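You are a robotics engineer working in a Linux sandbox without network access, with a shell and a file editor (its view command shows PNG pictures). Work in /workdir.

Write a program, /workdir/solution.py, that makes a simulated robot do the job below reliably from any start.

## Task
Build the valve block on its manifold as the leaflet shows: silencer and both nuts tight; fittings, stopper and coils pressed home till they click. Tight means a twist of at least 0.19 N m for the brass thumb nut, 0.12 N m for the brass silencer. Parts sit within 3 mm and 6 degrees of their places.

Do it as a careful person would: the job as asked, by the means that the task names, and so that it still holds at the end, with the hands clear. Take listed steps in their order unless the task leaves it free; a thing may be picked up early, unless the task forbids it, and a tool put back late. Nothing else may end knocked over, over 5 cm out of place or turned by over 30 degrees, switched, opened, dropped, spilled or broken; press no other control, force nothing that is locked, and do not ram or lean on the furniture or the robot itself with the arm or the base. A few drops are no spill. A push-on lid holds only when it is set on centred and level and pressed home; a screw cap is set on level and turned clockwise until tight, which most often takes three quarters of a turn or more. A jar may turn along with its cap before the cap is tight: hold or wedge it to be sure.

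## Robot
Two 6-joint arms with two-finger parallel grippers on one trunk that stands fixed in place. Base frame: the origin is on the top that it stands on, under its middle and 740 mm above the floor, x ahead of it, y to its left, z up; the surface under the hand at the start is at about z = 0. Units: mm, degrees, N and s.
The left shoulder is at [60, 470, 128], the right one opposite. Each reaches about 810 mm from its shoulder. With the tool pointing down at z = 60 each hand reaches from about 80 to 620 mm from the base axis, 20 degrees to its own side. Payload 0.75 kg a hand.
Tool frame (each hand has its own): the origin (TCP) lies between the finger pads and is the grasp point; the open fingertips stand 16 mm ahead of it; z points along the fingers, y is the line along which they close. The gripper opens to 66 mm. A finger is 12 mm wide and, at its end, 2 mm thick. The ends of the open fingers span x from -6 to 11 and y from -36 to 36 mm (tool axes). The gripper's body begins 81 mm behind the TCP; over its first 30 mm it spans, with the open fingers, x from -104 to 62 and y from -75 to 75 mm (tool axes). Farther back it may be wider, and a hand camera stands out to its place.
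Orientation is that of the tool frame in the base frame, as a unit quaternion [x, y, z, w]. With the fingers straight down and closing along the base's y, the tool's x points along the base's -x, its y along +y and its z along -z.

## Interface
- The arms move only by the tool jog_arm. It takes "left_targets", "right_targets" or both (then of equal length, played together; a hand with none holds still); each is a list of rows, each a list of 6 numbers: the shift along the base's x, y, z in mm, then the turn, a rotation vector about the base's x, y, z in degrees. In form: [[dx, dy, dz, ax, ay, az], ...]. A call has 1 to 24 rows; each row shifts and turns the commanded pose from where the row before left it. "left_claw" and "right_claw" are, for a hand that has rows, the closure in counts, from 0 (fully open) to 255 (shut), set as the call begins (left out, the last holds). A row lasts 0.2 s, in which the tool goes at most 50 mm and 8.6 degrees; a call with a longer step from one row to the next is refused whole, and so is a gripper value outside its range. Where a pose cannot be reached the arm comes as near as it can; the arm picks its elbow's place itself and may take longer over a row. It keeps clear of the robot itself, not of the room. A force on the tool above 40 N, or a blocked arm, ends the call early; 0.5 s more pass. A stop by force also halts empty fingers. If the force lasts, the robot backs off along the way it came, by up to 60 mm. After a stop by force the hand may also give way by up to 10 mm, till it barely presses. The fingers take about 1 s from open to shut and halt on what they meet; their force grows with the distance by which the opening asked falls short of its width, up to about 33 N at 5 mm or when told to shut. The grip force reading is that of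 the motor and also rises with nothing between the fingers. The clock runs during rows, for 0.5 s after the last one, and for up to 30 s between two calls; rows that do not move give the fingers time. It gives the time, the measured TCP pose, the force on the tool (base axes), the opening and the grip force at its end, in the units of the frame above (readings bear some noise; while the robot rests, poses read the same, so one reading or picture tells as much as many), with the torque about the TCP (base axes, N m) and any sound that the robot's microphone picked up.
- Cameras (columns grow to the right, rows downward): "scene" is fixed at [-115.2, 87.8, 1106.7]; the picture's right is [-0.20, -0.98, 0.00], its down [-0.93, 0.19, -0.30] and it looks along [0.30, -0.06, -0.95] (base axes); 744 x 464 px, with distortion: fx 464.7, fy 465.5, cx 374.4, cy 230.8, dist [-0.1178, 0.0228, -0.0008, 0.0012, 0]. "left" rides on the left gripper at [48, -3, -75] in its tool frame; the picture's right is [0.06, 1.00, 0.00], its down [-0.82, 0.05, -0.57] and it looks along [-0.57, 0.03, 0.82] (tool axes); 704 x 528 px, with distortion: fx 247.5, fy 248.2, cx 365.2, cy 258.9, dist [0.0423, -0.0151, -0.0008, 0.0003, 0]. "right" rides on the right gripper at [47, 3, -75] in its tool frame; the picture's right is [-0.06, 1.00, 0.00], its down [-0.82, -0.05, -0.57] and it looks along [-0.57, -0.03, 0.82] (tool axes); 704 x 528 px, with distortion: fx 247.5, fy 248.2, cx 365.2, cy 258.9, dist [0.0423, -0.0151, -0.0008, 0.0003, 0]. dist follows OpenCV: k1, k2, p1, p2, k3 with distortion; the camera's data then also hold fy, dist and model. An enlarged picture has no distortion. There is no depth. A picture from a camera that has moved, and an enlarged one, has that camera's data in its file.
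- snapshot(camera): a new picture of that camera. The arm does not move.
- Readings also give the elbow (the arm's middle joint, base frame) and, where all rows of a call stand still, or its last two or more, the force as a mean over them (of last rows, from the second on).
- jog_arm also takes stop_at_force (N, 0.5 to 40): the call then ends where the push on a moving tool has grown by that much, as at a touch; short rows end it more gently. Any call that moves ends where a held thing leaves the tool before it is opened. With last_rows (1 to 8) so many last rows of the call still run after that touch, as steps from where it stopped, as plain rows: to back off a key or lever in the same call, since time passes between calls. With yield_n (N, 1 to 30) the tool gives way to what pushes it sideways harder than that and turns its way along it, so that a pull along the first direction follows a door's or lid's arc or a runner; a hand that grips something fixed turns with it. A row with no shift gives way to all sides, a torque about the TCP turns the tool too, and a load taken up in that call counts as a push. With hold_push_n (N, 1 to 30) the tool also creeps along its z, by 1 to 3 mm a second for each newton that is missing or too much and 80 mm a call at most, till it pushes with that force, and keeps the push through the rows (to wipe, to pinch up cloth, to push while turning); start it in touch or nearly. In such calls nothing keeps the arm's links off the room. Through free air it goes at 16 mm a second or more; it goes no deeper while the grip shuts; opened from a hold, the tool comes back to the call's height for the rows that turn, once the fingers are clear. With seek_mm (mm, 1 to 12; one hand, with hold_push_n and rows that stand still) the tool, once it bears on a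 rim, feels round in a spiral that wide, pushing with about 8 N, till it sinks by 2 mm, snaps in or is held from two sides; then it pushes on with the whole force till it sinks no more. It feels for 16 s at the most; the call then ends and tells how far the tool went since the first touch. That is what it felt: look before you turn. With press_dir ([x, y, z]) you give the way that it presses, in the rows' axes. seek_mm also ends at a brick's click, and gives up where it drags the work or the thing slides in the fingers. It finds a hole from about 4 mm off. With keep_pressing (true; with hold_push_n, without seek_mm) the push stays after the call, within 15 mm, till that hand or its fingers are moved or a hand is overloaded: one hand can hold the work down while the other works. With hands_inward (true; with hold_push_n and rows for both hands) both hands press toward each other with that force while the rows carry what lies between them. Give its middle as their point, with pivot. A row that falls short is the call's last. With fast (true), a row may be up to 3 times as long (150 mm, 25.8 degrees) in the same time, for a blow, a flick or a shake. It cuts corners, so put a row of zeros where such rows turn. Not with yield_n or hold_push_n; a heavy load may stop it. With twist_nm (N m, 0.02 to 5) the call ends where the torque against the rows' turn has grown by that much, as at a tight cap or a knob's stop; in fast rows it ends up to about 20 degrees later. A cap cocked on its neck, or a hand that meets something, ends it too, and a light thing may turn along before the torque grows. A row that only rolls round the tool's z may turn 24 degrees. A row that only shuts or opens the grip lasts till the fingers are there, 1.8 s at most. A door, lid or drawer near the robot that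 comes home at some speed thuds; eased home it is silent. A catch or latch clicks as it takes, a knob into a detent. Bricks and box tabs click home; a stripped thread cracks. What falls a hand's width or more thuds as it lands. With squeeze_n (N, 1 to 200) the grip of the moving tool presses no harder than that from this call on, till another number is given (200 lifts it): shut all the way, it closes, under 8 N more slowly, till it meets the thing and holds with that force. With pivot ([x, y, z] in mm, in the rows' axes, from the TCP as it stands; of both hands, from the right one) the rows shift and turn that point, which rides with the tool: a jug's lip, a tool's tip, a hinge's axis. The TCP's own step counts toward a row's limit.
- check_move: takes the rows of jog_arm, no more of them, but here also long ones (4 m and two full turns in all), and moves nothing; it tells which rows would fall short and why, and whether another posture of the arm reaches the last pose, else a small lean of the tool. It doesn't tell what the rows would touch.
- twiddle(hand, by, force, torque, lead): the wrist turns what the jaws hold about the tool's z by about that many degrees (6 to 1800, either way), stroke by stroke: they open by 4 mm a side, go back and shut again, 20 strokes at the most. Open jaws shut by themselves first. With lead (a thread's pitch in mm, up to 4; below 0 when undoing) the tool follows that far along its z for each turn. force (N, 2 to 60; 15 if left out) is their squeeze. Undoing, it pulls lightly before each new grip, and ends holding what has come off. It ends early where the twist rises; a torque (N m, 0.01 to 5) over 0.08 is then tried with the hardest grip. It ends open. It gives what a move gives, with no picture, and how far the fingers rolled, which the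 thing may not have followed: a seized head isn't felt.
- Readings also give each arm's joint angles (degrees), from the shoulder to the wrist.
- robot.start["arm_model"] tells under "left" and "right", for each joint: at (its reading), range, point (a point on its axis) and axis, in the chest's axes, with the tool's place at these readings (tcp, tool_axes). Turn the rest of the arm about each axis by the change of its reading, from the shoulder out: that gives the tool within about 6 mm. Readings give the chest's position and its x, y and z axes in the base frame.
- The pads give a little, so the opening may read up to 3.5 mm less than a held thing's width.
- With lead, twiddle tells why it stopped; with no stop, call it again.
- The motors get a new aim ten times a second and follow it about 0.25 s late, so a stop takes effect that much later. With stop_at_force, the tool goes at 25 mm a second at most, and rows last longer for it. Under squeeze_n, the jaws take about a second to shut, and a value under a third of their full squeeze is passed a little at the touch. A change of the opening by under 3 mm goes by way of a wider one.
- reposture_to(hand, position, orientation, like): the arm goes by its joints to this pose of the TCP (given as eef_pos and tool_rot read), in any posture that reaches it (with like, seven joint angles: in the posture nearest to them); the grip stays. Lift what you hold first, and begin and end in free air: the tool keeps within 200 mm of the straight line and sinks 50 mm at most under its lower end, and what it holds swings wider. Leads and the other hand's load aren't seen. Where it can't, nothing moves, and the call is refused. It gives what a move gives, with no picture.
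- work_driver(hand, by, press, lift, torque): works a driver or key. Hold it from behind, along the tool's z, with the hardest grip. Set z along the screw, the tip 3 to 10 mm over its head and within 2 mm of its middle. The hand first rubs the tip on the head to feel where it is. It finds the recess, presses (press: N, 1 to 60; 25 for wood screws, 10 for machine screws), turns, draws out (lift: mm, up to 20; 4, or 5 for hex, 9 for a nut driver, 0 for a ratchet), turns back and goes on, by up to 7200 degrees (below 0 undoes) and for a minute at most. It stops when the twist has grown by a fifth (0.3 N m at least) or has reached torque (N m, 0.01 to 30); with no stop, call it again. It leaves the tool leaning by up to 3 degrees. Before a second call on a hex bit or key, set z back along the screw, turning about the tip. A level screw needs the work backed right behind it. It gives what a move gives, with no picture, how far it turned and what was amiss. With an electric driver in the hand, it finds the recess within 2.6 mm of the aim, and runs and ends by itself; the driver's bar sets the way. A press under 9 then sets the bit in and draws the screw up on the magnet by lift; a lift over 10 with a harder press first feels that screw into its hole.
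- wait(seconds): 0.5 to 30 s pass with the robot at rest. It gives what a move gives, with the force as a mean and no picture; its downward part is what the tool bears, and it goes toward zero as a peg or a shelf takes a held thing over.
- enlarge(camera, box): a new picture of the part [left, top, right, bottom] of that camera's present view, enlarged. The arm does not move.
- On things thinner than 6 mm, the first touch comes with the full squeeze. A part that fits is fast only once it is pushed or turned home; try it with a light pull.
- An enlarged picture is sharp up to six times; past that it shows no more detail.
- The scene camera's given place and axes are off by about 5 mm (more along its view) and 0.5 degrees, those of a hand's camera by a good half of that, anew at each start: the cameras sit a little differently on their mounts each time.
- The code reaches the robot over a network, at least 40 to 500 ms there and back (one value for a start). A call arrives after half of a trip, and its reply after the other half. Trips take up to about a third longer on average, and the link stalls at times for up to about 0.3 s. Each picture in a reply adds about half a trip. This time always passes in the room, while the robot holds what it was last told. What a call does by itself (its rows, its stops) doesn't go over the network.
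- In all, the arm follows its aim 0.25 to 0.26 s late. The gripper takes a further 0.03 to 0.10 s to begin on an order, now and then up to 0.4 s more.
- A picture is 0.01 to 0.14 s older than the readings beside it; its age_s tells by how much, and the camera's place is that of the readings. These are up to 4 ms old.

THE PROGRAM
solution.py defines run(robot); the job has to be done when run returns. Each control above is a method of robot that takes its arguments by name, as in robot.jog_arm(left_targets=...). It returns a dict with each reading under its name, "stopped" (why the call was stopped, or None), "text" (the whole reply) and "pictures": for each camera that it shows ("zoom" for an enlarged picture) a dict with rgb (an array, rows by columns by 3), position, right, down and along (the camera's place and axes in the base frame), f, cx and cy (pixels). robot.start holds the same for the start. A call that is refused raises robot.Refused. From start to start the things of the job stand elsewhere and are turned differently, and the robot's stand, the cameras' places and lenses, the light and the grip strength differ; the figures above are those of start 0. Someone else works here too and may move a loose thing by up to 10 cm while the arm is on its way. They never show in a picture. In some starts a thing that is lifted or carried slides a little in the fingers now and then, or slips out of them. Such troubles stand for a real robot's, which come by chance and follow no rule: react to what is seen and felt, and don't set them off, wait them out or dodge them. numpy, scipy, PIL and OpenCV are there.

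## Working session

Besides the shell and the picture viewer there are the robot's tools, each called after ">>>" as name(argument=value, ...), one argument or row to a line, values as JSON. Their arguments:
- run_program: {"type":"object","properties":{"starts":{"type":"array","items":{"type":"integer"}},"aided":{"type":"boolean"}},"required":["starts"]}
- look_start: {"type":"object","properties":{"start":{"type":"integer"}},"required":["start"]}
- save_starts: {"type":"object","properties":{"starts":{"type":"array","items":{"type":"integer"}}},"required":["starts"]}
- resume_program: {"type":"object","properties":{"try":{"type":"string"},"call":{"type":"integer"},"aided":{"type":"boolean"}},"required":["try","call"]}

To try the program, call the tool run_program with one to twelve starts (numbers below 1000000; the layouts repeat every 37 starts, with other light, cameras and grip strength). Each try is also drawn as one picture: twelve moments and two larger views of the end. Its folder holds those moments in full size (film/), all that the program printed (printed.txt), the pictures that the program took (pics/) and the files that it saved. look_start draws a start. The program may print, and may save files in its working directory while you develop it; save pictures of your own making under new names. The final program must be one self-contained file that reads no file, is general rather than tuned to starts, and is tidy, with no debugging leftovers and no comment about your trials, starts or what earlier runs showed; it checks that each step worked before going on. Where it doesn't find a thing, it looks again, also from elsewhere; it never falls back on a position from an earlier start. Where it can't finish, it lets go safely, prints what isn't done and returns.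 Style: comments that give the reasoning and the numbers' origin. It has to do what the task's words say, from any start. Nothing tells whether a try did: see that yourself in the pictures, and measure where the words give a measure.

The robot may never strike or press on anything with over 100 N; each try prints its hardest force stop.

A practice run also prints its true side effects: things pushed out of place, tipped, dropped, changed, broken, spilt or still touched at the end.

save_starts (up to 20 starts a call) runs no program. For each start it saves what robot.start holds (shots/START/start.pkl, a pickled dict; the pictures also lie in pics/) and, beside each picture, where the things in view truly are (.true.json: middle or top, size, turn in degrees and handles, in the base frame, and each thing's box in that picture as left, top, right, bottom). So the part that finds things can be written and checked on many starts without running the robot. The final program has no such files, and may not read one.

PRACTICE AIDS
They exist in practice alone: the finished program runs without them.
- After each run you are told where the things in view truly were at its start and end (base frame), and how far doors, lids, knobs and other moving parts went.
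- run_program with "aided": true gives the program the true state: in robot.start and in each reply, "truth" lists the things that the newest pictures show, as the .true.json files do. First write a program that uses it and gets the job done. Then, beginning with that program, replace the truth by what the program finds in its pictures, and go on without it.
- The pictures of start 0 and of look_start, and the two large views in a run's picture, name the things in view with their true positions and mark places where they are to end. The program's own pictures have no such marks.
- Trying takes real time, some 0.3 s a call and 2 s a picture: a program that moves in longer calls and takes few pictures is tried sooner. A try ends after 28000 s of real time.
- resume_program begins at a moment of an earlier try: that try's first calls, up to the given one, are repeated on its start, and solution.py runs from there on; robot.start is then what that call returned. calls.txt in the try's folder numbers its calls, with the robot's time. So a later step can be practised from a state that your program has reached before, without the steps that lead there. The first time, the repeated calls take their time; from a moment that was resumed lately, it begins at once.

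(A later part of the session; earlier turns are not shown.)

```bash
cd /workdir && sed -n 1291,1760p solution.py
```

```text
                     "white": ramp(shade.min(-1), 1.05, 1.17)}
        self.maps = {colour: image * ~self.robot for colour, image in self.maps.items()}
        for colour, (middle, width) in HUES.items():
            off = wrap(hue - middle)
            off = np.where((off > 0) & (colour in WARM), off * (1 - 0.6 * glare), off)
            self.maps[colour] = vivid * np.exp(-np.square(np.square(off / width)))
        self.maps = {colour: (image * self.clear).astype(np.float32) for colour, image in self.maps.items()}

    def ground(self, bare, grey):
        """The table's colour under every pixel: a smooth mean of the pixels that are near it."""
        small = cv2.resize(self.view.smooth, None, fx=0.125, fy=0.125, interpolation=cv2.INTER_AREA) + 1
        bare = cv2.resize(bare.astype(np.float32), small.shape[1::-1], interpolation=cv2.INTER_AREA) > 0.9
        enough = bare.mean() > 0.05 or grey is None and bare.any()
        ground = self.grey = np.median(small[bare], 0) if enough else np.median(small, (0, 1)) if grey is None else grey
        blur = float(np.clip(6 * self.scale, 3, 20))
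        for near in (0.25, 0.18, 0.13, 0.1):
            weight = (bare * np.exp(-(abs(np.log(small / ground)).max(-1) / near) ** 2)).astype(np.float32)[..., None]
            ground = ((cv2.GaussianBlur(small * weight, (0, 0), blur) + 0.01 * self.grey)
                      / (cv2.GaussianBlur(weight, (0, 0), blur)[..., None] + 0.01))
        return cv2.resize(ground.astype(np.float32), tuple(self.view.size))

    def confirms(self, thing, others):
        """The share of a thing that should show, and of that the shares in its colour and in the table's."""
        layers = stacked(self.view, thing.shape, thing.T)
        if not layers or not any(self.view.inside(outline).any() for _, outline in layers):
            return 0.0, 0.0, 0.0
        canvas = np.zeros(self.clear.shape, np.uint8)
        for k, (_, outline) in enumerate(layers):
            fill(canvas, outline, k + 1)
        whole = cv2.contourArea(cv2.convexHull(np.vstack([outline for _, outline in layers]).astype(np.float32)))
        near = [other for other in others
                if norm(other.middle() - thing.middle()) < other.shape.radius + 70 and other is not thing]
        higher = bodies_of([other for other in near if other.middle()[2] > thing.T[2, 3] - 3])
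        canvas[~self.clear | self.robot | self.view.cover(higher)] = 0
        seen = [cv2.dilate(self.maps[colour], disc(4 * self.scale))[canvas == k + 1]
                for k, (colour, _) in enumerate(layers) if colour]
        seen = np.concatenate(seen)
        if not len(seen):
            return 0.0, 0.0, 0.0
        return np.count_nonzero(canvas) / max(whole, 1), seen.mean(), self.plain[canvas > 0].mean()

    def foreign(self, shape, T, blockers):
        """The share of a shape's visible bulk that shows a colour which it does not have."""
        points = carry(T, shape.middle + 0.8 * (shape.skin - shape.middle))
        points = points[~self.view.hidden(points, self.view.blockers + blockers, 1.0)]
        others = [colour for family in FAMILIES[:4] if not set(family) & set(shape.colours) for colour in family]
        return self.view.lookup(np.max([self.maps[colour] for colour in others], 0), points).sum() / max(len(points), 1)

    def unexplained(self, things):
        """The maps without what the known things account for."""
        # Anything has shadows and highlights; but the manifold's top is lit, so a black part on it shows.
        parts = self.view.cover(bodies_of([thing for thing in things if thing.shape is not MANIFOLD]), 3.0)
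        manifold = [thing for thing in things if thing.shape is MANIFOLD]
        free = ~parts & ~self.view.cover(bodies_of(manifold), 4.0)
        top = self.view.cover([(MANIFOLD_TOP, thing.T) for thing in manifold]) & ~parts
        maps = {"white": self.maps["white"] * free, "black": self.maps["black"] * (free | top),
                "dark": self.maps["dark"] * free + self.maps["black"] * top}
        for family in FAMILIES[:4]:
            alike = [thing for thing in things if set(thing.shape.colours) & set(family)]
            free = ~self.view.cover(bodies_of(alike), 2.5)
            maps.update({colour: self.maps[colour] * free for colour in family})
        return maps

    def blobs(self, things):
        """The patches of colour that no known thing explains."""
        maps, found = self.unexplained(things), []
        rim = cv2.erode(self.clear.astype(np.uint8), disc(5), borderValue=0) == 0
        for family in FAMILIES:
            # Holes in the manifold and shadows' cores are black too, but narrower than any black part.
            least = {"black": 14, "dark": 12, "white": 10}.get(family[0], 5)
            mask = (np.max([maps[colour] for colour in family], 0) > 0.6).astype(np.uint8)
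            mask = cv2.morphologyEx(mask, cv2.MORPH_OPEN, disc(least * self.scale * 0.9))
            for outline in cv2.findContours(mask, cv2.RETR_EXTERNAL, cv2.CHAIN_APPROX_NONE)[0]:
                if len(outline) > 8:
                    found.append(Blob(family, self.view.on_level(outline[::3, 0], 15.0),
                                      rim[outline[:, 0, 1], outline[:, 0, 0]].any()))
        return found

    def match(self, maps, shape, T, reach):
        """Slide a shape by up to reach (mm) to where its colours fit best: (likeness, pose).

        Likeness is the share of its coloured faces that have their colour, less the share of a
        narrow band round it that has the colour too.
        """
        view, middle = self.view, carry(T, shape.middle)
        cell = max(0.7, shape.radius / 45)
        zoom, at = 1 / (cell * view.scale_at(middle)), view.project(middle)
        layers = [(colour, (outline - at) * zoom) for colour, outline in stacked(view, shape, T)]
        if not layers:
            return -1.0, T
        extent = np.max([abs(outline).max(0) for _, outline in layers], 0)
        half = np.minimum(np.ceil(extent + 4 / cell + 2), 300).astype(int)
        canvas = np.zeros(2 * half[::-1] + 1, np.uint8)
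        for colour, outline in layers:
            fill(canvas, outline + half, 2 + shape.colours.index(colour) if colour else 1)
        band = (cv2.dilate(canvas, disc(8 / cell)) > 0) & (cv2.dilate((canvas > 1).astype(np.uint8), disc(3)) == 0)
        masks = [canvas == 2 + k for k in range(len(shape.colours))]
        areas = np.array([mask.sum() for mask in masks]) + 1e-3
        shares, slide = np.sqrt(areas) / np.sqrt(areas).sum(), int(reach / cell)
        warp, likeness = np.c_[np.eye(2) * zoom, half + slide - at * zoom], 0
        for colour, mask, area, share in zip(shape.colours, masks, areas, shares):
            window = cv2.warpAffine(maps[colour], warp, tuple(2 * (half + slide) + 1))
            spill = 0.5 if colour in ("black", "dark") else 1.0  # its own shadow lies round a black part
            pattern = share * (mask / area - spill * band / (band.sum() + 1))
            if area < 1 and colour not in WARM:  # a colour that this pose hides must not be there
                pattern = (canvas > 0) * -cell ** 2 / 100
            likeness = likeness + cv2.matchTemplate(window, pattern.astype(np.float32), cv2.TM_CCORR)
        row, column = np.unravel_index(likeness.argmax(), likeness.shape)
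        there = view.on_level(at + (vec(column, row) - slide) / zoom, middle[2])[0]
        return float(likeness.max()), shifted(T, there - middle)


def seam_step(view, T):
    """How much the brightness changes across the seam of a block at T, on the side that faces the camera most."""
    eye = carry(inv(T), view.T[:3, 3])
    corner = np.sign(eye) * (27.8, 10.8, 0)
    side = np.linspace(corner, corner * ((1, -1, 0) if abs(eye[0]) > abs(eye[1]) else (-1, 1, 0)), 25)[3:-3]
    greys = view.lookup(view.smooth.mean(-1), carry(T, side[:, None] + np.outer(np.linspace(7.5, 12.5, 11), EZ)))
    return np.ptp(np.median(greys, 0))


def fit_loose(view, kind, T, blockers, play=2.5):
    """Fit a part that rests at about T. A round one that lies may have tipped on to its thin end."""
    lying = kind.round and abs(T[2, 2]) < 0.9
    length = play * max(1, kind.shape.radius / 40) if abs(T[2, 1]) < 0.5 else play  # a bar's ends are less sure
    spin = 0.01 if kind.round and not lying else min(4.0, 120 * play / 2.5 / kind.shape.radius)
    along = rot(EZ * heading(T[:3, 2])) if lying else rot(EZ * (heading(T[:3, 1]) - 90))
    pivot = inv(T) @ pose(carry(T, kind.shape.middle), along)
    spread = (play, length, 1.5, 0.3, 4 if lying and kind is not COIL else 0.3, spin)
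    fit = Fit(view, kind.shape, T, spread, blockers, pivot)
    if kind not in (BLOCK, COIL):
        return fit
    # Turned over, these have the same outline. The coil's red dot tells; of the block, the holes in its base
    # or else its seam.
    over = pose(kind.shape.middle, rot(EX * 180)) @ pose(-kind.shape.middle)
    fits = [fit, Fit(view, kind.shape, fit.T @ over, spread, blockers, over @ pivot)]
    slants = [angle_between(view.T[:3, 3] - fit.T[:3, 3], -fit.T[:3, 2]) for fit in fits]
    if kind is COIL:
        red = (view.smooth[..., 0] > 1.3 * view.smooth[..., 1:].max(-1) + 5).astype(np.uint8)
        red = cv2.dilate(red, disc(4 * view.scale_at(T[:3, 3])))  # from the side the dot is a sliver
        dots = [view.lookup(red, carry(fit.T, COIL.shape.solids[1].surface(0.8))).mean() for fit in fits]
        return fits[np.argmax(dots) if max(dots) > 0.1 else np.argmin(slants)]  # a dot that does not show faces away
    if min(slants) > 55:
        return max(fits, key=lambda fit: seam_step(view, fit.T))
    showing = np.argmin(slants)
    face, *holes = view.lookup(view.smooth.mean(-1), carry(fits[showing].T, np.outer((0, -20, 20), EX)))
    return fits[showing if max(holes) < 0.8 * face else 1 - showing]


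class Study:
    """The search, in several views at once, for a part that may lie anyhow within REACH of a centre.

    Random poses are bred to fit its colour; the edges then decide between the best of them.
    """

    REACH = 100

    def __init__(self, kind, centre, all_tints, known):
        self.kind, self.bodies, self.random = kind, bodies_of(known), np.random.default_rng(0)
        self.views, self.maps, fresh = [tints.view for tints in all_tints], [], []
        for tints in all_tints:  # where the part could be hidden, the lack of its colour counts for less
            hidden = tints.view.cover([body for body in self.bodies if body[0] is not MANIFOLD.solids[0]])
            hidden |= ~tints.clear
            self.maps.append(np.max([tints.maps[colour] for colour in kind.shape.colours] + [0.3 * hidden], 0))
            fresh.append(np.max([tints.unexplained(known)[colour] for colour in kind.shape.colours], 0))
        # A map of the known things' heights, by the millimetre.
        self.corner, self.heights = centre[:2] - 250, np.zeros((500, 500), np.float32)
        for corners in sorted((carry(T, solid.corners) for solid, T in self.bodies), key=lambda c: c[:, 2].max()):
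            outline = cv2.convexHull((corners[:, :2] - self.corner).astype(np.float32))[:, 0]
            fill(self.heights, outline, corners[:, 2].max())
        self.heights = cv2.erode(self.heights, disc(3))
        bulk = Shape([solid for solid in kind.shape.solids if solid.colour], spacing=2.0)
        self.middle, self.half = bulk.middle, np.ptp(bulk.corners, axis=0) / 2
        self.levers = np.sqrt(self.half @ self.half - self.half ** 2)  # mm to the radian about each of its axes
        self.coloured = (self.random.choice(bulk.skin, 70) - bulk.middle) * (1 - 0.7 / self.half)
        self.whole = (self.random.choice(kind.shape.skin, 70) - bulk.middle) * np.resize((1, 0.6), (70, 1))
        # Spots that all views allow. The lines of sight to those whose colour nothing known explains should
        # meet the part.
        spots = self.random.uniform((*(centre[:2] - self.REACH), 0), (*(centre[:2] + self.REACH), 100), (200000, 3))
        chance = self.colour_at(spots) ** 6 * (self.gaps(spots) > 0)
        news = [view.lookup(image, spots) for view, image in zip(self.views, fresh)]
        self.spots = self.draw(spots, chance * (0.1 + np.mean(news, 0)), 2048)
        self.eyes = np.repeat([view.T[:3, 3] for view in self.views], 30, 0)
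        self.sights = np.vstack([self.draw(spots, chance * new, 30) for new in news]) - self.eyes

    def draw(self, spots, chance, count):
        return self.random.choice(spots, count, p=(chance + 1e-9) / (chance + 1e-9).sum())

    def colour_at(self, points):
        return np.mean([view.lookup(image, points) for view, image in zip(self.views, self.maps)], 0)

    def gaps(self, points):
        cells = np.clip(points[..., :2] - self.corner, 0, 499).astype(int)
        return points[..., 2] - self.heights[cells[..., 1], cells[..., 0]]

    def scores(self, middles, turns):
        """A part should have its colour all over and explain what is new, and must neither sink in nor float."""
        coloured, whole = (middles[:, None] + points @ turns.transpose(0, 2, 1)
                           for points in (self.coloured, self.whole))
        eyes, sights = (self.eyes - middles[:, None]) @ turns, self.sights @ turns + 1e-9
        enter, leave = ((side * np.sign(sights) * self.half - eyes) / sights for side in (-1, 1))
        explained, gaps = (enter.max(-1) < leave.min(-1)).mean(1), self.gaps(whole)
        sunk, afloat = (gaps < -3).mean(1), ramp(gaps.min(1), 3, 15)
        return 0.7 * self.colour_at(coloured).mean(1) + 0.3 * explained - 2 * sunk - 0.3 * afloat

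    def breed(self):
        """Poses that fit the colours, the best first.

        In each round the better half go on, with twice the children each.
        """
        middles, count = self.spots, len(self.spots)
        turns = Rotation.random(count, self.random).as_matrix()
        for step in np.geomspace(6, 0.8, 12):
            steps = self.random.normal(size=(len(middles), count // len(middles), 6)) * step
            steps[:, 0] = 0
            spins = Rotation.from_rotvec((steps[..., 3:] / self.levers).reshape(-1, 3)).as_matrix()
            middles, turns = middles[:, None] + steps[..., :3], turns[:, None] @ spins.reshape(len(middles), -1, 3, 3)
            scores = self.scores(middles.reshape(-1, 3), turns.reshape(-1, 3, 3)).reshape(len(middles), -1)
            rows = np.argsort(-scores.max(1))[:max(64, len(middles) // 2)]
            middles, turns = middles[rows, scores.argmax(1)[rows]], turns[rows, scores.argmax(1)[rows]]
        return [pose(middle - turn @ self.middle, turn) for middle, turn in zip(middles, turns)]

    def guesses(self):
        """The best poses that differ. Colour hardly tells which way round a part lies, so each is also turned over."""
        shape, found = self.kind.shape, []
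        flips = [pose(self.middle, rot(axis * 180)) @ pose(-self.middle) for axis in (np.zeros(3), EX, EY, EZ)]
        for T in [T @ flip for T in self.breed() for flip in flips]:
            skin = cKDTree(carry(T, shape.skin))
            if len(found) < 20 and all(skin.query(carry(other, shape.corners))[0].max() > 4 for other in found):
                found.append(T)
        return found

    def judge(self, T, spread):
        """(score, fit) for a guess that may be off by so many millimetres."""
        shape, angles = self.kind.shape, np.minimum(spread / self.levers / RAD, 15) * (1, 1, not self.kind.round)
        near = [(solid, at) for solid, at in self.bodies
                if solid.distance(carry(inv(at) @ T, shape.middle)) < shape.radius + 50]
        fit = Fit(self.views[0], shape, T, (spread, spread, spread, *angles), near, grow=-0.5, further=self.views[1:])
        colour = self.scores(carry(fit.T, self.middle)[None], fit.T[None, :3, :3])[0]
        return fit.support * min(fit.count / 100, 1) + colour, fit

    def best(self):
        """(score, fit) of the likeliest pose."""
        firsts = sorted((self.judge(T, 2.5) for T in self.guesses()), key=lambda result: -result[0])
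        return max(firsts[:1] + [self.judge(fit.T, 1.2) for _, fit in firsts[:4]], key=lambda result: result[0])


class Finder:
    """Keeps the cell's list of loose parts true to what the hands' cameras show."""

    CELL = 20.0

    def __init__(self, cell, stock):
        self.cell, self.stock = cell, stock  # stock: how many there are of each kind
        grid = np.meshgrid(*[np.arange(a + 25, b - 20, self.CELL) for a, b in TABLE.ends[:2]], [15.0])
        self.spots = np.stack(grid, -1).reshape(-1, 3)
        self.doubt = np.ones(len(self.spots))  # how much each spot still wants looking at
        self.greys = {}
        self.fallen = {}  # the kinds of which one has fallen, and where it did
        self.puzzles = []  # (score, kinds, place) of the blobs that nothing was found to fit

    def loose(self, kind=None):
        return [t for t in self.cell.things if isinstance(t, Part) and not t.seat and kind in (None, t.kind)]

    def missing(self, kind):
        return self.stock[kind] - sum(isinstance(t, Part) and t.kind is kind for t in self.cell.things)

    def standing(self):
        """The manifold and the parts that are not in a hand."""
        held = [arm.held for arm in self.cell.arms]
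        return [t for t in self.cell.things if t is self.cell.manifold or isinstance(t, Part) and t not in held]

    def tints(self, arm, view):
        view.blockers = view.blockers + arm.load(arm.true_pose())
        fixed = [thing for thing in self.cell.things if not isinstance(thing, Part) and thing is not self.cell.manifold]
        robot = bodies_of([thing for thing in fixed if thing.shape in (ARM_BASE, MAST_FOOT)])
        screens = bodies_of([thing for thing in fixed if thing.shape not in (ARM_BASE, MAST_FOOT)])
        tints = Tints(view, screens, robot + arm.bodies()[:1] + self.cell.other(arm).bodies(),
                      self.standing(), self.greys.get(arm))
        self.greys[arm] = tints.grey
        return tints

    def suspect(self, point, radius, weight):
        self.doubt += weight * (np.linalg.norm((self.spots - point)[:, :2], axis=1) < radius)

    def forget(self, part):
        """A part is not where it was. Whoever moved it, it will not have gone much over 10 cm."""
        self.cell.things.remove(part)
        self.suspect(part.middle(), 130, 2.0)

    def lose(self, part):
        self.fallen[part.kind] = part.middle()
        self.forget(part)

    def observe(self, arm):
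        """Take a wide picture, drop the parts that it belies and add those that it newly shows."""
        view = self.cell.look(arm)
        tints = self.tints(arm, view)
        self.doubt[self.shown(view, self.cell.things)] *= 0.1
        for part in [part for part in self.loose() if part is not arm.held]:
            shown, agreement, bare = tints.confirms(part, self.standing())
            if shown > 0.55 and agreement < 0.55 and bare > 0.3 and view.scale_at(part.middle()) > 0.45:
                # In the hand's shade white is no brighter than the lit table, but the edges still show.
                blockers = self.solids_near(part.middle(), 30, part)
                if part.kind is not BLOCK or fit_loose(view, BLOCK, part.T, blockers).support < 0.45:
                    self.forget(part)
        tried, blobs = [], tints.blobs(self.standing())
        while blobs and len(tried) < 24:
            tried.append(min(blobs, key=lambda blob: norm(blob.middle - view.T[:3, 3])))
            if self.examine(arm, tints, tried[-1]):
                blobs = tints.blobs(self.standing())
            blobs = [blob for blob in blobs
                     if not any(blob.family == t.family and norm(blob.middle - t.middle) < 10 for t in tried)]
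        return tints

    def examine(self, arm, tints, blob):
        """Enlarge a blob and add the part that it is; if that fails, it is worth another look."""
        # Parts of one colour may touch and make one blob; but any piece of a black bar would pass for a coil.
        least = 0.6 * blob.size if blob.family[0] in GREYS else 0.3 * min(blob.size, 40)
        most = 2 * blob.size if blob.cut else 4 * blob.size + 5 * (blob.family == ("red",))
        kinds = [kind for kind in self.stock if set(kind.shape.colours) & set(blob.family)
                 and least < kind.shape.radius < most
                 and (self.missing(kind) > 0 or self.loose(kind) and kind not in (STRAP, RACK))]
        eye, part = tints.view.T[:3, 3], None
        if kinds and norm((eye - blob.middle)[:2]) < 1.4 * eye[2]:
            if tints.view.scale_at(blob.middle) < 1.5:
                radius = max(55, 1.3 * blob.size, 2.3 * max(kind.shape.radius for kind in kinds) - blob.size)
                tints = self.tints(arm, self.cell.look(arm, around(blob.middle, radius)))
            part, hope = self.identify(tints, kinds, blob)
            if not part:
                self.suspect(blob.middle, min(blob.size, 90) + 20, hope ** 4)
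                self.puzzles.append((hope, kinds, blob.middle))
        if part:
            self.cell.things.append(part)
        return part

    def supports(self, kind, rest, middle):
        """Heights on which a part near middle may rest: the table, the manifold, the rack or its holes."""
        heights = [0.0]
        for thing in [self.cell.manifold] + self.loose(RACK):
            top, here = thing.shape.solids[0], carry(inv(thing.T), middle)
            if kind is not RACK and (abs(here - top.middle) < top.high - top.middle + 12)[:2].all():
                heights.append(thing.T[2, 3] + top.high[2])
                if kind in (SILENCER, FITTING, STOPPER) and rest is kind.rests[0]:
                    heights.append(heights[-1] - kind.shape.solids[0].z[1])
        return heights

    def oddness(self, kind, T):
        """How much more proof a pose needs: parts stand upright on the table, unless they are slim or have fallen."""
        likely = kind in self.fallen or kind in (SILENCER, FITTING, STOPPER) and tilt_of(T) < 135
        return (0.0 if tilt_of(T) < 20 else 0.04 if likely else 0.14) + 0.03 * (kind.shape.bottom(T) > 4)

    def solids_near(self, point, above, but=None):
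        """The solids near a point that reach over a height, and so may hide what lies there."""
        near = [t for t in self.standing() if t is not but and norm(t.middle() - point) < t.shape.radius + 80]
        return [(solid, T) for solid, T in bodies_of(near) if carry(T, solid.corners)[:, 2].max() > above]

    def identify(self, tints, kinds, blob):
        """The part of these kinds, however it lies, that explains a blob best, or None; and its score."""
        view, known, middle, size = tints.view, self.standing(), blob.middle, blob.size
        maps, pixel, trials = tints.unexplained(known), view.project(middle), []
        for kind in kinds:
            reach = min(max(size, kind.shape.radius - 0.6 * size) + 6, kind.shape.radius + size)
            step = 15 if kind.shape.radius < 50 else 4
            for rest in kind.rests:
                upright = abs(rest[2, 2]) > 0.9
                yaws = [0] if kind.round and upright else range(0, 180 if upright and 180 in kind.turns else 360, step)
                for height in self.supports(kind, rest, middle):
                    spot = view.on_level(pixel, height + carry(rest, kind.shape.middle)[2])[0]
                    found = [tints.match(maps, kind.shape, pose((*spot[:2], height), rot(EZ * yaw)) @ rest, reach)
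                             for yaw in yaws]
                    found.sort(key=lambda match: -match[0])
                    ways = [T[:3, 0] + T[:3, 2] for _, T in found]  # the best that lies another way gets a try too
                    turned = [match for match, way in zip(found, ways) if angle_between(way, ways[0]) > 70]
                    trials += [(likeness - self.oddness(kind, T), kind, T) for likeness, T in found[:1] + turned[:1]]
        trials.sort(key=lambda trial: -trial[0])
        best = (0.0, None)
        for likeness, kind, T in trials[:6]:
            if likeness < max(0.4, trials[0][0] - 0.25):
                break
            fit = fit_loose(view, kind, T, self.solids_near(middle, kind.shape.bottom(T) + 17))
            likeness, odd = tints.match(maps, kind.shape, fit.T, 0)[0], self.oddness(kind, fit.T)
            whole = view.lookup(tints.clear, carry(fit.T, kind.shape.skin)).mean()
            if kind in (STRAP, RACK):  # a shadow is paler than a bar, and a dark edge of the furniture has no ends
                beyond = carry(fit.T, kind.shape.middle + np.outer((-1, 1), EY) * (kind.shape.radius + 9))
                ends = view.lookup(tints.clear, beyond) & (view.lookup(maps["black"], beyond) < 0.7)
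                whole *= likeness > 0.75 and ends.all()
            score = likeness + fit.support - odd
            if score > best[0]:
                in_view = whole >= 0.99 if blob.cut and odd else whole > 0.9
                sure = likeness > 0.5 + 2 * odd and fit.support > 0.45 + odd and in_view
                best = (score, Part(kind, fit.T, score) if sure else None)
        return best[1], best[0]

    def pinpoint(self, arm, part):
        """From close by, measure where a loose part is. If it does not fit its place, find it anew."""
        self.observe(arm)
        if part not in self.cell.things:
            raise Changed("the %s is gone from its place" % part.name)
        view = self.cell.look(arm, around(part.middle(), part.shape.radius + 22))
        self.cell.things.remove(part)
        fit = fit_loose(view, part.kind, part.T, self.solids_near(part.middle(), part.shape.bottom(part.T) + 17))
        part.T, tints = fit.T, self.tints(arm, view)
        likeness = tints.match(tints.unexplained(self.standing()), part.shape, fit.T, 0)[0]
        if fit.support < 0.5 or (fit.support < 0.75 or likeness < 0.6) and not part.askew():
            found, score = self.identify(tints, [part.kind], Blob(part.shape.colours, around(part.middle(), 10), False))
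            if found and score > likeness + fit.support + 0.05:
                part.T = found.T
            # Shade or its own base may hide its colour.
            elif fit.support + max(likeness, 0.4 * (part.kind is BLOCK)) < 0.85:
                self.suspect(part.middle(), 130, 2.0)
                raise Changed("no %s is to be made out at its place" % part.name)
        self.cell.things.append(part)

    def shown(self, view, things):
        """Which spots a view shows well, with room for a whole part round each."""
        eye = view.T[:3, 3]
        away = np.linalg.norm((self.spots - eye)[:, :2], axis=1)
        shown = (away < 1.1 * eye[2]) & (carry(inv(view.T), self.spots)[:, 2] > 60)
        tall = bodies_of([thing for thing in things if not isinstance(thing, Part) and thing.shape is not MANIFOLD])
        for offset in ((25, 0, 0), (-25, 0, 0), (0, 25, 0), (0, -25, 0)):
            points = self.spots[shown] + offset
            shown[shown] = view.inside(view.project(points)) & ~view.hidden(points, view.blockers, 1.0)
        shown[shown] = ~view.hidden(self.spots[shown] + EZ * 15, tall, 0.0)
        return shown

    def search(self, kinds, tries=24):
        """Look from one place after another until all the parts of these kinds are known."""
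        cell, options = self.cell, []
        if all(self.missing(kind) <= 0 for kind in kinds):
            return True
        for arm in cell.arms:
            for x, y, roll in itertools.product(range(20, 621, 100), range(-60, 561, 120), (-60, 0, 60)):
                goal = cell.viewpoint(arm, vec(x, y * arm.side, 0), 330, roll, -5)
                if goal is not None:
                    options.append([arm, goal, self.shown(cell.lens(arm, goal, OPEN), cell.things), 1.0])
        for _ in range(tries):
            def worth(option):  # doubt cleared, for the time that it takes (about 25 joint degrees a second)
                arm, goal, shown, fresh = option
                return fresh * self.doubt[shown].sum() / (5 + abs(goal - arm.q).max() / 25 + 5 * cell.in_the_way(arm))

            option = max(options, key=worth)
            option[3] *= 0.05
            option[0].set_claw(OPEN)
            cell.travel(*option[:2])
            self.observe(option[0])
            if all(self.missing(kind) <= 0 for kind in kinds):
                return True
        return False

    def study(self, kind, point, guess=None):
        """Look at a place from four sides, and add the part of this kind that lies there.

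        A guess at its pose stands unless it is beaten.
        """
        cell, M, centre, seen = self.cell, self.cell.manifold.T, vec(*point[:2], 30), []
        arm = min(cell.arms, key=lambda arm: norm(arm.chain.shoulder - centre))
        arm.set_claw(OPEN)
        for lean, side in ((-10, 0), (10, 30), (35, 0), (10, -30)):
            goal = cell.viewpoint(arm, centre, 250, -heading(centre - arm.chain.shoulder), lean, side)
            if goal is not None:
                cell.travel(arm, goal)
                view = cell.look(arm, around(centre, Study.REACH + kind.shape.radius / 4))
                # The manifold, where it shows, brings the views into line with each other.
                parts = bodies_of([thing for thing in self.standing() if thing is not cell.manifold])
                fit = Fit(view, MANIFOLD_MARKS, M, (1.5, 1.5, 1.5, 0.3, 0.3, 0.3), parts, inv(M) @ pose(centre))
                if fit.support > 0.5 and fit.count > 60:
                    view.T = M @ inv(fit.T) @ view.T
                seen.append(self.tints(arm, view))
        if len(seen) > 1:
```

```bash
cd /workdir && sed -n 1761,2240p solution.py
```

```text
            study = Study(kind, centre, seen, self.standing())
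            score, fit = study.best()
            bar = 1.25 if guess is None else study.judge(guess, 0.7)[0] + 0.08  # a perfect fit scores 2
            guess = fit.T if score > bar else guess
        if guess is not None:
            cell.things.append(Part(kind, guess, np.inf))

    def hunt(self, kind):
        """Search the table for a missing part.

        Between times, study the likeliest places: where it fell, a puzzling blob, the work.
        """
        studied, self.puzzles = [], []
        for tries, puzzles in ((4, 0), (8, 9), (12, 9), (0, 0), (0, 0)):
            if self.search([kind], tries):
                return
            places = [self.fallen[kind]] if kind in self.fallen else []
            places += [place for score, kinds, place in sorted(self.puzzles, key=lambda p: -p[0])
                       if score > 0.8 and kind in kinds][:puzzles]
            places += [carry(self.cell.manifold.T, (-15, y, 0)) for y in (65, -65)]
            for place in [place for place in places if all(norm((place - other)[:2]) > 60 for other in studied)][:1]:
                self.study(kind, place)
                studied.append(place)

    def find(self, kind):
        """The loose parts of a kind. One that has fallen is sought out first, for it may lie on the work."""
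        known = self.loose(kind)
        if known and kind not in self.fallen:
            self.search([kind], 6)
        else:
            self.hunt(kind)
        # A fallen part that fits poorly or touches something may lean on that.
        for part in self.loose(kind) if kind in self.fallen else []:
            touches = cKDTree(np.vstack(self.cell.room(part).clouds)).query(carry(part.T, part.shape.skin))[0].min() < 5
            if part not in known and part.proof < (np.inf if touches else 1.45):
                self.cell.things.remove(part)
                self.study(kind, part.middle(), part.T)
        if not self.loose(kind):
            raise Missing("no %s was found" % kind.name)
        return self.loose(kind)


# ----------------------------------------------------------------------------------------------
# Choosing a hand and a grasp. Costs are in points; ten of them are about 25 degrees of lean.
# ----------------------------------------------------------------------------------------------

HOVER = 45.0  # the hand stops and looks this far over a grasp: the tallest part then passes under it
ROUNDABOUT = 200.0  # the cost of a move after which the seat is still more than one move away


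class Grasp:
    """The tool's pose G in a part's frame, and the part's width between the fingers."""

    def __init__(self, G, width, cost=0.0):
        self.G, self.width, self.cost = G, width, cost
        self.lean = angle_between(G[:3, 2], -EZ)


@functools.cache
def grasps_of(kind):
    """The grasps of a kind. Those that lean past 55 degrees serve only for a part that has tumbled."""
    found, leans = [], sorted({*range(-55, 60, 5), *range(-170, 181, 10)})
    for closing, width, spots, lowest in kind.grips:
        for spot, lean, flip in itertools.product(spots, leans, (0,) if len(kind.turns) > 1 else (0, 180)):
            R = rot(EZ * closing) @ rot(EY * lean) @ rot(EZ * flip) @ DOWN
            # The tips go up to 7 mm past the spot; their corners, 6 mm aside, stay above lowest.
            room = (spot[2] - lowest - 6 * abs(np.sin(lean * RAD))) / max(np.cos(lean * RAD), 0.3)
            deepest = float(np.clip(room, 1.0, 7.0)) if abs(lean) < 58 else 6.0
            for past in sorted({deepest, min(deepest, 3.0)}):
                cost = 0.12 * norm(spot[:2]) + 0.6 * (deepest - past) + 3 * (width > 50)
                found.append(Grasp(pose(spot - R[:, 2] * (TIP - past), R), width, cost))
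    return found


@functools.cache
def spare_grasps(kind):
    """For a part that has fallen awkwardly: all grasps along its own axes, with the tips 4 mm past a spot in a grid."""
    shape, found = kind.shape, []
    half = np.minimum(np.ptp(shape.corners, axis=0) / 2 - 3, 27)
    for frame in (np.eye(3), rot(EZ * 90), rot(EX * 90)):  # its y is the closing axis
        closing = frame[:, 1]
        lines = [np.linspace(-size, size, 1 + 2 * round(size / 9)) if size > 5 else [0] for size in abs(frame.T @ half)]
        spots = shape.middle + np.array(list(itertools.product(lines[0], [0], lines[2]))) @ frame.T
        enter, leave = np.stack([solid.crossing(spots - 150 * closing, spots + 150 * closing)
                                 for solid in shape.solids], -1) * 300 - 150
        lows, highs = np.where(enter < leave, enter, 999).min(1), np.where(enter < leave, leave, -999).max(1)
        for spot, low, high in zip(spots, lows, highs):
            for lean, flip in itertools.product(range(0, 360, 10), (0, 180)) if 6 < high - low < OPEN - 6 else ():
                R = frame @ rot(EY * lean) @ rot(EZ * flip)
                G = pose(spot + closing * (low + high) / 2 - R[:, 2] * (TIP - 4), R)
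                skin = carry(inv(G), shape.skin)
                depth = TIP - skin[abs(skin[:, 0]) < 7, 2].min()
                # The pads must meet the part where it is widest and near their tips, which may come 1.5 mm too deep.
                fingers = fingers_at(G, high - low + 0.8)
                tips = np.vstack([carry(T, finger.corners[:4] + EZ * 1.5) for finger, T in fingers])
                if (depth < 22 and all(finger.distance(carry(inv(T), shape.skin)).min() > 0 for finger, T in fingers)
                        and all(solid.distance(tips).min() > 0 for solid in shape.solids)):
                    found.append(Grasp(G, high - low, 0.3 * norm(spot - shape.middle) + 20 * (high - low < 9)))
    return found


def pokes(height):
    """The shut fingers with their tips at this height over a part's origin."""
    return [Grasp(pose(EZ * height - R[:, 2] * TIP, R), 0.0)
            for R in [rot(EY * lean) @ DOWN for lean in range(-30, 31, 5)]]


def stances(kind, T):
    """The poses that are the same as T, for a part that looks alike when turned."""
    return T @ kind.spins


class Hold:
    """One way for an arm to have a grasp on a part at the pose T.

    At the given opening, the hand clears all else by gap.
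    """

    def __init__(self, arm, grasp, T, opening, cost=0.0, gap=7.0):
        self.arm, self.grasp, self.T, self.opening, self.cost, self.gap = arm, grasp, T, opening, cost, gap
        self.tool = T @ grasp.G


class Holds:
    """All ways to have a part at a pose, by arm and grasp. The hand must also reach a place higher by rise.

    bound is what each costs at least, from the joints alone. The room round the hand takes longer
    to work out, so that is left until best is asked.
    """

    def __init__(self, planner, kind, T, room, rise=HOVER, slacks=(8, 5, 3), least=1.5, grasps=None, arms=None):
        self.cell, self.room, self.known = planner.cell, room, {}
        self.rise, self.slacks, self.least = rise, slacks, least
        self.grasps, self.arms = grasps or grasps_of(kind), arms or planner.cell.arms
        self.poses = stances(kind, T)
        tools = self.poses[None] @ np.array([grasp.G for grasp in self.grasps])[:, None]
        lean = np.arccos(np.clip(-tools[..., 2, 2], -1, 1)) / RAD
        slant, widths = abs(tools[..., 2, 1]), vec(*[grasp.width for grasp in self.grasps])[:, None]
        tips = tools[..., 2, 3] + TIP * tools[..., 2, 2] - 6 * abs(tools[..., 2, 0]) - slant * widths / 2
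        in_hand = len(self.grasps) == 1  # a grasp that is had is possible
        fit = (lean < 58) & ((tips > kind.shape.bottom(T) + 0.4) | in_hand)
        # The fingers close about level, or as nearly so as a tilted part allows; and the hand stays off the table.
        fit &= slant < np.clip(np.where(fit, slant, 1).min(1, keepdims=True) + 0.05, 0.13, 0.67)
        fit[fit] = (tools[fit, 2, :3] @ HAND_CORNERS.T).min(1) + tools[fit, 2, 3] > 1.5
        tools, lean, slant = tools[fit], lean[fit], slant[fit]
        self.costs = np.full((len(self.arms), *fit.shape), np.inf)
        for costs, arm in zip(self.costs, self.arms):
            low = arm.joints_for(tools)
            margin = np.minimum(arm.margin(low), arm.margin(arm.joints_for(pose(EZ * rise) @ tools)))
            # With the camera on the high side it looks straight down and hardly sees what is below a part.
            cost = lean * np.where(tools[:, 2, 0] > 0, 0.3, 0.15) + (lean / 25) ** 2 + 30 * slant ** 2
            cost += 25 / np.maximum(margin, 1) + abs(low[:, 5]) / 90
            for failed in planner.failed[arm]:  # within 25 degrees or 45 mm of a pose that came to nothing
                cost += 10 * (np.linalg.norm((tools - failed) * (2, 2, 2, 0.03), axis=(1, 2)) < 1.4)
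            costs[fit] = np.where(margin > 3, cost, np.inf)
        self.costs += vec(*[grasp.cost / 2 for grasp in self.grasps])[:, None]
        self.bound = self.costs.min(-1)

    def best(self, index):
        """The cheapest hold for a flat index into bound, or None."""
        if index not in self.known:
            row, column = divmod(index, len(self.grasps))
            arm, grasp, costs = self.arms[row], self.grasps[column], self.costs[row, column]
            best, limit = None, np.inf
            for stance in np.argsort(costs):
                if costs[stance] >= limit:
                    break
                tool = self.poses[stance] @ grasp.G
                tight, opening, gap = self.tightness(tool, grasp.width)
                cost = costs[stance] + tight
                if cost < limit:
                    cost += self.crowding(arm, tool)
                if cost < limit:
                    best, limit = Hold(arm, grasp, self.poses[stance], opening, cost, gap), cost
            self.known[index], self.bound[row, column] = best, limit
        return self.known[index]

    def cheapest(self):
        return min(filter(None, map(self.best, range(self.bound.size))), key=lambda hold: hold.cost, default=None)

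    def tightness(self, tool, width):
        """The cost of a lack of room, the opening that makes the best of it, and the gap then.

        slacks are the choices for each finger.
        """
        best = (np.inf, None, None)
        for k, slack in enumerate(self.slacks):
            opening = min(width + 2 * slack, OPEN)
            gap = self.room.clearance(tool, opening, cap=7.0, floor=-20.0)
            if gap > self.least:
                best = min(best, ((7 - gap) ** 2 / 2.5 + 1.5 * k, opening, gap))
            if not -5 < gap < 5.1:  # a smaller opening cannot do better
                break
        return best

    def crowding(self, arm, tool):
        """The cost of being near the robot's body, where the controller has the last word.

        The aim runs up to 4 mm ahead of the hand, and the part may turn out to lie a little nearer.
        """
        cell, toward = self.cell, arm.toward_body(tool)
        if not toward.any():
            return 0.0
        cost = np.inf
        for spare, price in ((2, 15.0), (7, 0.0)):
            low, high = (arm.joints_for(shifted(tool, (toward - 0.6 * EZ) * spare + EZ * rise))
                         for rise in (0, self.rise))
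            if np.isnan([low, high]).any():
                break
            first, last = (cell.backed(arm, q, 80) for q in (arm.q, high))
            if not arm.allows([cell.raised(arm, first, 80, 100), cell.raised(arm, last, 80, 100), last, high, low], 3):
                break
            cost = price
        return cost


def best_pair(first, second, limit=np.inf):
    """The arm and grasp that suit two places best: (cost, hold, hold), or (inf, None, None)."""
    bound, best = (first.bound + second.bound).ravel(), (np.inf, None, None)
    for index in np.argsort(bound):
        if bound[index] >= min(limit, best[0]):
            break
        there = second.best(index)
        here = there and first.best(index)
        if here and here.cost + there.cost < min(limit, best[0]):
            best = (here.cost + there.cost, here, there)
    return best


class Move:
    """Take a part by one hold and let it go by another, in its seat or else on the table; or only drag it some way."""

    def __init__(self, cost, part=None, take=None, leave=None, home=False, drag=None):
        self.cost, self.part, self.take, self.leave, self.home, self.drag = cost, part, take, leave, home, drag


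class Planner:
    def __init__(self, cell):
        self.cell = cell
        self.failed = {arm: [] for arm in cell.arms}  # tool poses that came to nothing: others are tried first
        self.taken = []  # the points of spots where something unseen was felt

    def at_rest(self, part, **choice):
        return Holds(self, part.kind, part.T, self.cell.room(part, part.T), **choice)

    def at_seat(self, seat, part, **choice):
        """Holds at a seat. A leaning hand feels its way in less well, so lean costs more here."""
        S = self.cell.manifold.T @ seat.T
        holds = Holds(self, seat.kind, S, self.cell.room(part, S), seat.entry + 25, (3,), **choice)
        holds.costs += vec(*[0.4 * grasp.lean + (grasp.lean / 10) ** 2 for grasp in holds.grasps])[:, None]
        holds.bound = holds.costs.min(-1)
        return holds

    def spots(self, part, room, rests):
        """(cost, pose) of free places for a part on the table, in the middle where both arms reach."""
        kind, points, found = part.kind, np.vstack(room.clouds + self.taken), []
        things = cKDTree(points[points[:, 2] < 150, :2])
        outline = kind.shape.skin[::max(1, len(kind.shape.skin) // 80)]
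        for rest in rests:
            upright = abs(rest[2, 2]) > 0.9
            yaws = [0] if kind.round and upright else range(0, 180 if upright else 360, 30)
            for x, y, yaw in itertools.product(range(110, 481, 30), range(-240, 241, 30), yaws):
                T = pose((x, y, 0), rot(EZ * yaw)) @ rest
                gap = things.query(carry(T, outline)[:, :2])[0].min()
                if gap > 18 and np.hypot(x, y) > 175 and np.hypot(x - 60, abs(y) - 470) > 250:
                    found.append((max(0, 45 - gap) ** 2 / 100 + norm(T[:3, 3] - self.cell.manifold.middle()) / 100, T))
        return [found[k] for k in np.random.default_rng(0).permutation(len(found))[:900]]

    def plan(self, parts, seat):
        """The best next move toward filling a seat with one of these parts."""
        ways, best = [], Move(np.inf)
        for part in parts:
            ways.append((part, self.at_rest(part), self.at_seat(seat, part)))
            cost, take, leave = best_pair(*ways[-1][1:], best.cost)
            best = Move(cost, part, take, leave, True) if take else best
        # Setting a part down to take it anew costs time, and a slim one may topple.
        detour = 22 if seat.kind in (SILENCER, FITTING, STOPPER) else 16
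        for part, start, end in sorted(ways, key=lambda way: way[1].bound.min()):
            if start.bound.min() + end.bound.min() + detour + 4 < best.cost:
                best = self.by_table(part, start, end, detour, best)
        for part, _, end in ways:
            if best.cost > ROUNDABOUT:
                best = self.by_table(part, self.at_rest(part, grasps=spare_grasps(part.kind)), end, detour + 20, best)
        best = best if best.part else self.make_way(parts)
        for part, _, end in ways:  # as last resorts the fingers may brush past what a part lies against, or drag it
            if not best.part:
                start = self.at_rest(part, grasps=spare_grasps(part.kind), slacks=(3, 1.8), least=0.0)
                best = self.by_table(part, start, end, 0, best)
            best = best if best.part else self.draw_out(part)
        if not best.part:
            raise Trouble("no hand can get at the %s" % seat.kind.name)
        return best

    def by_table(self, part, start, end, detour, best):
        """The best move to a spot from which the seat is easier, if it beats the move best.

        Where no spot leads to the seat, as for a part on its head, any will do that stands it more
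        upright, or at least gives a hand room to lean the way that would right it.
        """
        kind, room, options = part.kind, self.cell.room(part), []
        leans = vec(*[grasp.lean for grasp in end.grasps])
        for cost, T in self.spots(part, room, kind.rests + kind.tipped if tilt_of(part.T) > 30 else kind.rests[:1]):
            onward = Holds(self, kind, T, room)
            there = onward if start.grasps is end.grasps else Holds(self, kind, T, room, grasps=start.grasps)
            righting = onward.bound[:, leans < tilt_of(T) - 35].min(initial=60) if tilt_of(T) > 60 else 0
            options.append((detour + cost, there, onward, ROUNDABOUT + tilt_of(T) + righting))

        def bound(option):
            cost, there, onward, roundabout = option
            return cost + (start.bound + there.bound).min() + min((onward.bound + end.bound).min(), roundabout)

        for count in range(len(options)):
            if count % 10 == 0:  # the bounds rise as holds turn out to be blocked
                options.sort(key=bound, reverse=True)
                if bound(options[-1]) >= best.cost or count > 150 and best.part:
                    break
            cost, there, onward, roundabout = options.pop()
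            first, take, leave = best_pair(start, there, best.cost - cost)
            if take:
                cost += first + min(best_pair(onward, end, best.cost - cost - first)[0], roundabout)
                best = Move(cost, part, take, leave) if cost < best.cost else best
        return best

    def make_way(self, parts):
        """No hand gets at any of these parts: a move that takes a neighbour away."""
        def distance(point):
            return min(norm(point - part.middle()) for part in parts)

        def frees(gone):
            rest = [thing for thing in self.cell.things if thing not in gone + parts]
            ways = [Holds(self, part.kind, part.T, Room(rest, part.shape.bottom(part.T) + 2)) for part in parts]
            return any(best_pair(holds, holds, 150)[1] for holds in ways)

        others = [thing for thing in self.cell.things if isinstance(thing, Part) and thing.kind.grips and not thing.seat
                  and thing not in parts and distance(thing.middle()) < thing.shape.radius + 110]
        if others and frees(others):
            for other in sorted(others, key=lambda t: distance(t.middle()) - t.shape.radius - 200 * frees([t])):
                room, start = self.cell.room(other), self.at_rest(other)
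                for _, T in sorted(self.spots(other, room, other.kind.rests[:2]),
                                   key=lambda spot: spot[0] + tilt_of(spot[1])):
                    if distance(T[:3, 3]) > other.shape.radius + 120:
                        cost, take, leave = best_pair(start, Holds(self, other.kind, T, room), 60)
                        if take:
                            return Move(cost, other, take, leave)
        return Move(np.inf)

    def draw_out(self, part):
        """A move that drags a part into the open by its top."""
        room, skin = self.cell.room(part, part.T), carry(part.T, part.shape.skin)
        top = skin[np.argmax(skin[:, 2] - np.linalg.norm((skin - part.middle())[:, :2], axis=1))]
        hold = Holds(self, SPOT, pose(top), room, slacks=(0,), grasps=pokes(0)).cheapest()
        if not hold:
            return Move(np.inf)

        def worth(way):  # the room gained, if there is never less of it on the way
            load = [(solid, inv(hold.tool) @ part.T) for solid in part.shape.solids]
            gaps = [room.clearance(shifted(hold.tool, way * share), 0, load, 20.0, -20.0)
                    for share in np.linspace(0, 1, 6)]
            return gaps[-1] - norm(way) / 3 - 10 * (gaps[0] - min(gaps))

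        ways = [rot(EZ * angle) @ EX * length for angle in range(0, 360, 15) for length in (12, 18, 25)]
        return Move(ROUNDABOUT, part, hold, drag=max(ways, key=worth))

    def as_held(self, arm):
        """Narrows a choice of holds to the grasp that an arm has."""
        return {"arms": [arm], "grasps": [Grasp(inv(arm.hold), arm.width)]}

    def landing(self, hold):
        """The pose in which the held part can land on its spot, or None if the spot will not do after all.

        Where the hand cannot make up for a swivel in the fingers, the part lands on an edge and falls flat.
        """
        arm, part = hold.arm, hold.arm.held
        swivelled = pose(hold.T[:3, 3], hold.tool[:3, :3] @ arm.hold[:3, :3])
        for T in (hold.T, shifted(swivelled, -EZ * part.shape.bottom(swivelled))):
            tool = T @ inv(arm.hold)
            if (norm(change_between(hold.T, T)[3:]) < 20 and arm.margin(arm.joints_for(tool)) > 0
                    and self.cell.room(part).clearance(tool, hold.opening, arm.load(np.eye(4)), 2.0, -20.0) > 1):
                return T
        return None

    def spot_for(self, arm, near):
        """A hold by which to set down what an arm has, however it has it, not far from a point."""
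        part, room, options = arm.held, self.cell.room(arm.held), []
        for cost, T in self.spots(part, room, part.kind.rests + part.kind.tipped):
            holds = Holds(self, part.kind, T, room, **self.as_held(arm))
            options.append((cost + holds.bound.min() + tilt_of(T) / 3 + norm(T[:3, 3] - near) / 30, holds))
        for _, holds in sorted(options, key=lambda option: option[0]):
            if holds.best(0):
                return holds.best(0)
        raise Trouble("there is no place to set down the %s" % part.name)


# ----------------------------------------------------------------------------------------------
# Feeling a part into its place
# ----------------------------------------------------------------------------------------------

SHOULDER = vec(0, 1, 0, 0, 0, 0)
PUSH = 8.0  # N; the joints' friction takes about three of them
GUESSES = np.stack(np.meshgrid(*[np.arange(-4, 4.01, 0.2)] * 2), -1).reshape(-1, 2)  # where a hole may truly be


def swept(a, b):
    """How surely a stroke from a to b falls into a hole at each of the guesses; chamfers catch from about 0.7 mm."""
    along = np.clip((GUESSES - a) @ (b - a) / max((b - a) @ (b - a), 1e-9), 0, 1)
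    return np.exp(-((GUESSES - a - along[:, None] * (b - a)) ** 2).sum(1) / 0.7 ** 2)


class Probe:
    """Moves a frame that rides with the tool (hold) toward the pose goal, in touch with things.

    The big joints stick and then jump by millimetres. So the shoulder only bears down, and the
    light wrist joints steer: a millimetre costs them just 0.3 degrees of lean.
    """

    def __init__(self, arm, hold, goal):
        self.arm, self.hold, self.goal = arm, hold, goal
        self.trim = np.zeros(6)  # what the joints' aims have turned out to lack here

    def rest_aim(self, step=0.0):
        return self.arm.rest_aim(self.arm.q + step) + self.trim

    def pose(self):
        return self.arm.true_pose() @ self.hold

    def miss(self):
        return step_between(self.goal, self.pose())

    def jacobian(self):
        return self.arm.chain.jacobian(self.arm.q + self.arm.offset, self.pose()[:3, 3])

    def sidestep(self, shift, yaw=0.0):
        """The change of the joints for a level shift and a turn about the upright."""
        step, joints = np.zeros(6), [1, 3, 4, 5]
        step[joints] = np.linalg.solve(self.jacobian()[[0, 1, 2, 5]][:, joints], np.r_[shift, 0, yaw])
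        return step

    def pushing(self, force):
        arm = self.arm
        return self.rest_aim() + arm.push_aim(arm.q + arm.offset, -EZ * force, self.pose()[:3, 3])

    def send(self, aims):
        if not self.arm.send(aims):
            raise Trouble("the %s arm was stopped: %s" % (self.arm.hand, self.arm.why))

    def push(self, force):
        self.send([self.pushing(force)] * 2)

    def go_over(self, height, pace):
        self.arm.line(shifted(self.goal @ inv(self.hold), EZ * height), pace)

    def centre(self, height, within, yaw_within):
        """Steer so that landing at this height will hit the goal. A dying shake frees the wrist of its friction."""
        for _ in range(3):
            slope, miss = self.jacobian()[:3, 1], self.miss()
            shift = -miss[:2] - slope[:2] * (height - miss[2]) / slope[2]
            if norm(shift) < within and abs(miss[5]) < yaw_within:
                break
            step = self.sidestep(shift, -miss[5] * (yaw_within < 90)) * (1 - SHOULDER)
            aim, goal = self.rest_aim(step), self.arm.q + step
            shake = np.where(step < 0, -1, 1) * vec(0, 0, 0, 0.25, 0.2, 0.3)
            self.send([aim + shake * size * (-1) ** k for k, size in enumerate(np.linspace(1.8, 0.5, 6))] + [aim])
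            self.trim += 0.55 * np.clip(goal - self.arm.q, -0.5, 0.5)  # the rest is likelier friction than error

    def land(self, height):
        """Lower the shoulder alone, as if to go 3.5 mm under this height."""
        way = (self.miss()[2] - height + 3.5) / -self.jacobian()[2, 1]
        aim = self.rest_aim() + SHOULDER * STICK
        self.send([aim + SHOULDER * way * share for share in (0, 0.33, 0.66, 1)])

    def wiggle(self, rock):
        """Push while the wrist goes round a shrinking circle and rocks about the upright by so many degrees.

        A part that hangs on a rim, or has found one of its two pins, then slides down.
        """
        aim, turns = self.pushing(PUSH + 2), zip(np.linspace(0, 4 * np.pi, 11), np.linspace(1, 0.5, 11))
        self.send([aim + size * self.sidestep(3 * vec(np.cos(a), np.sin(a)), rock * np.sin(0.75 * a))
                   for a, size in turns] + [aim])

    def feel(self, caught, rock):
```

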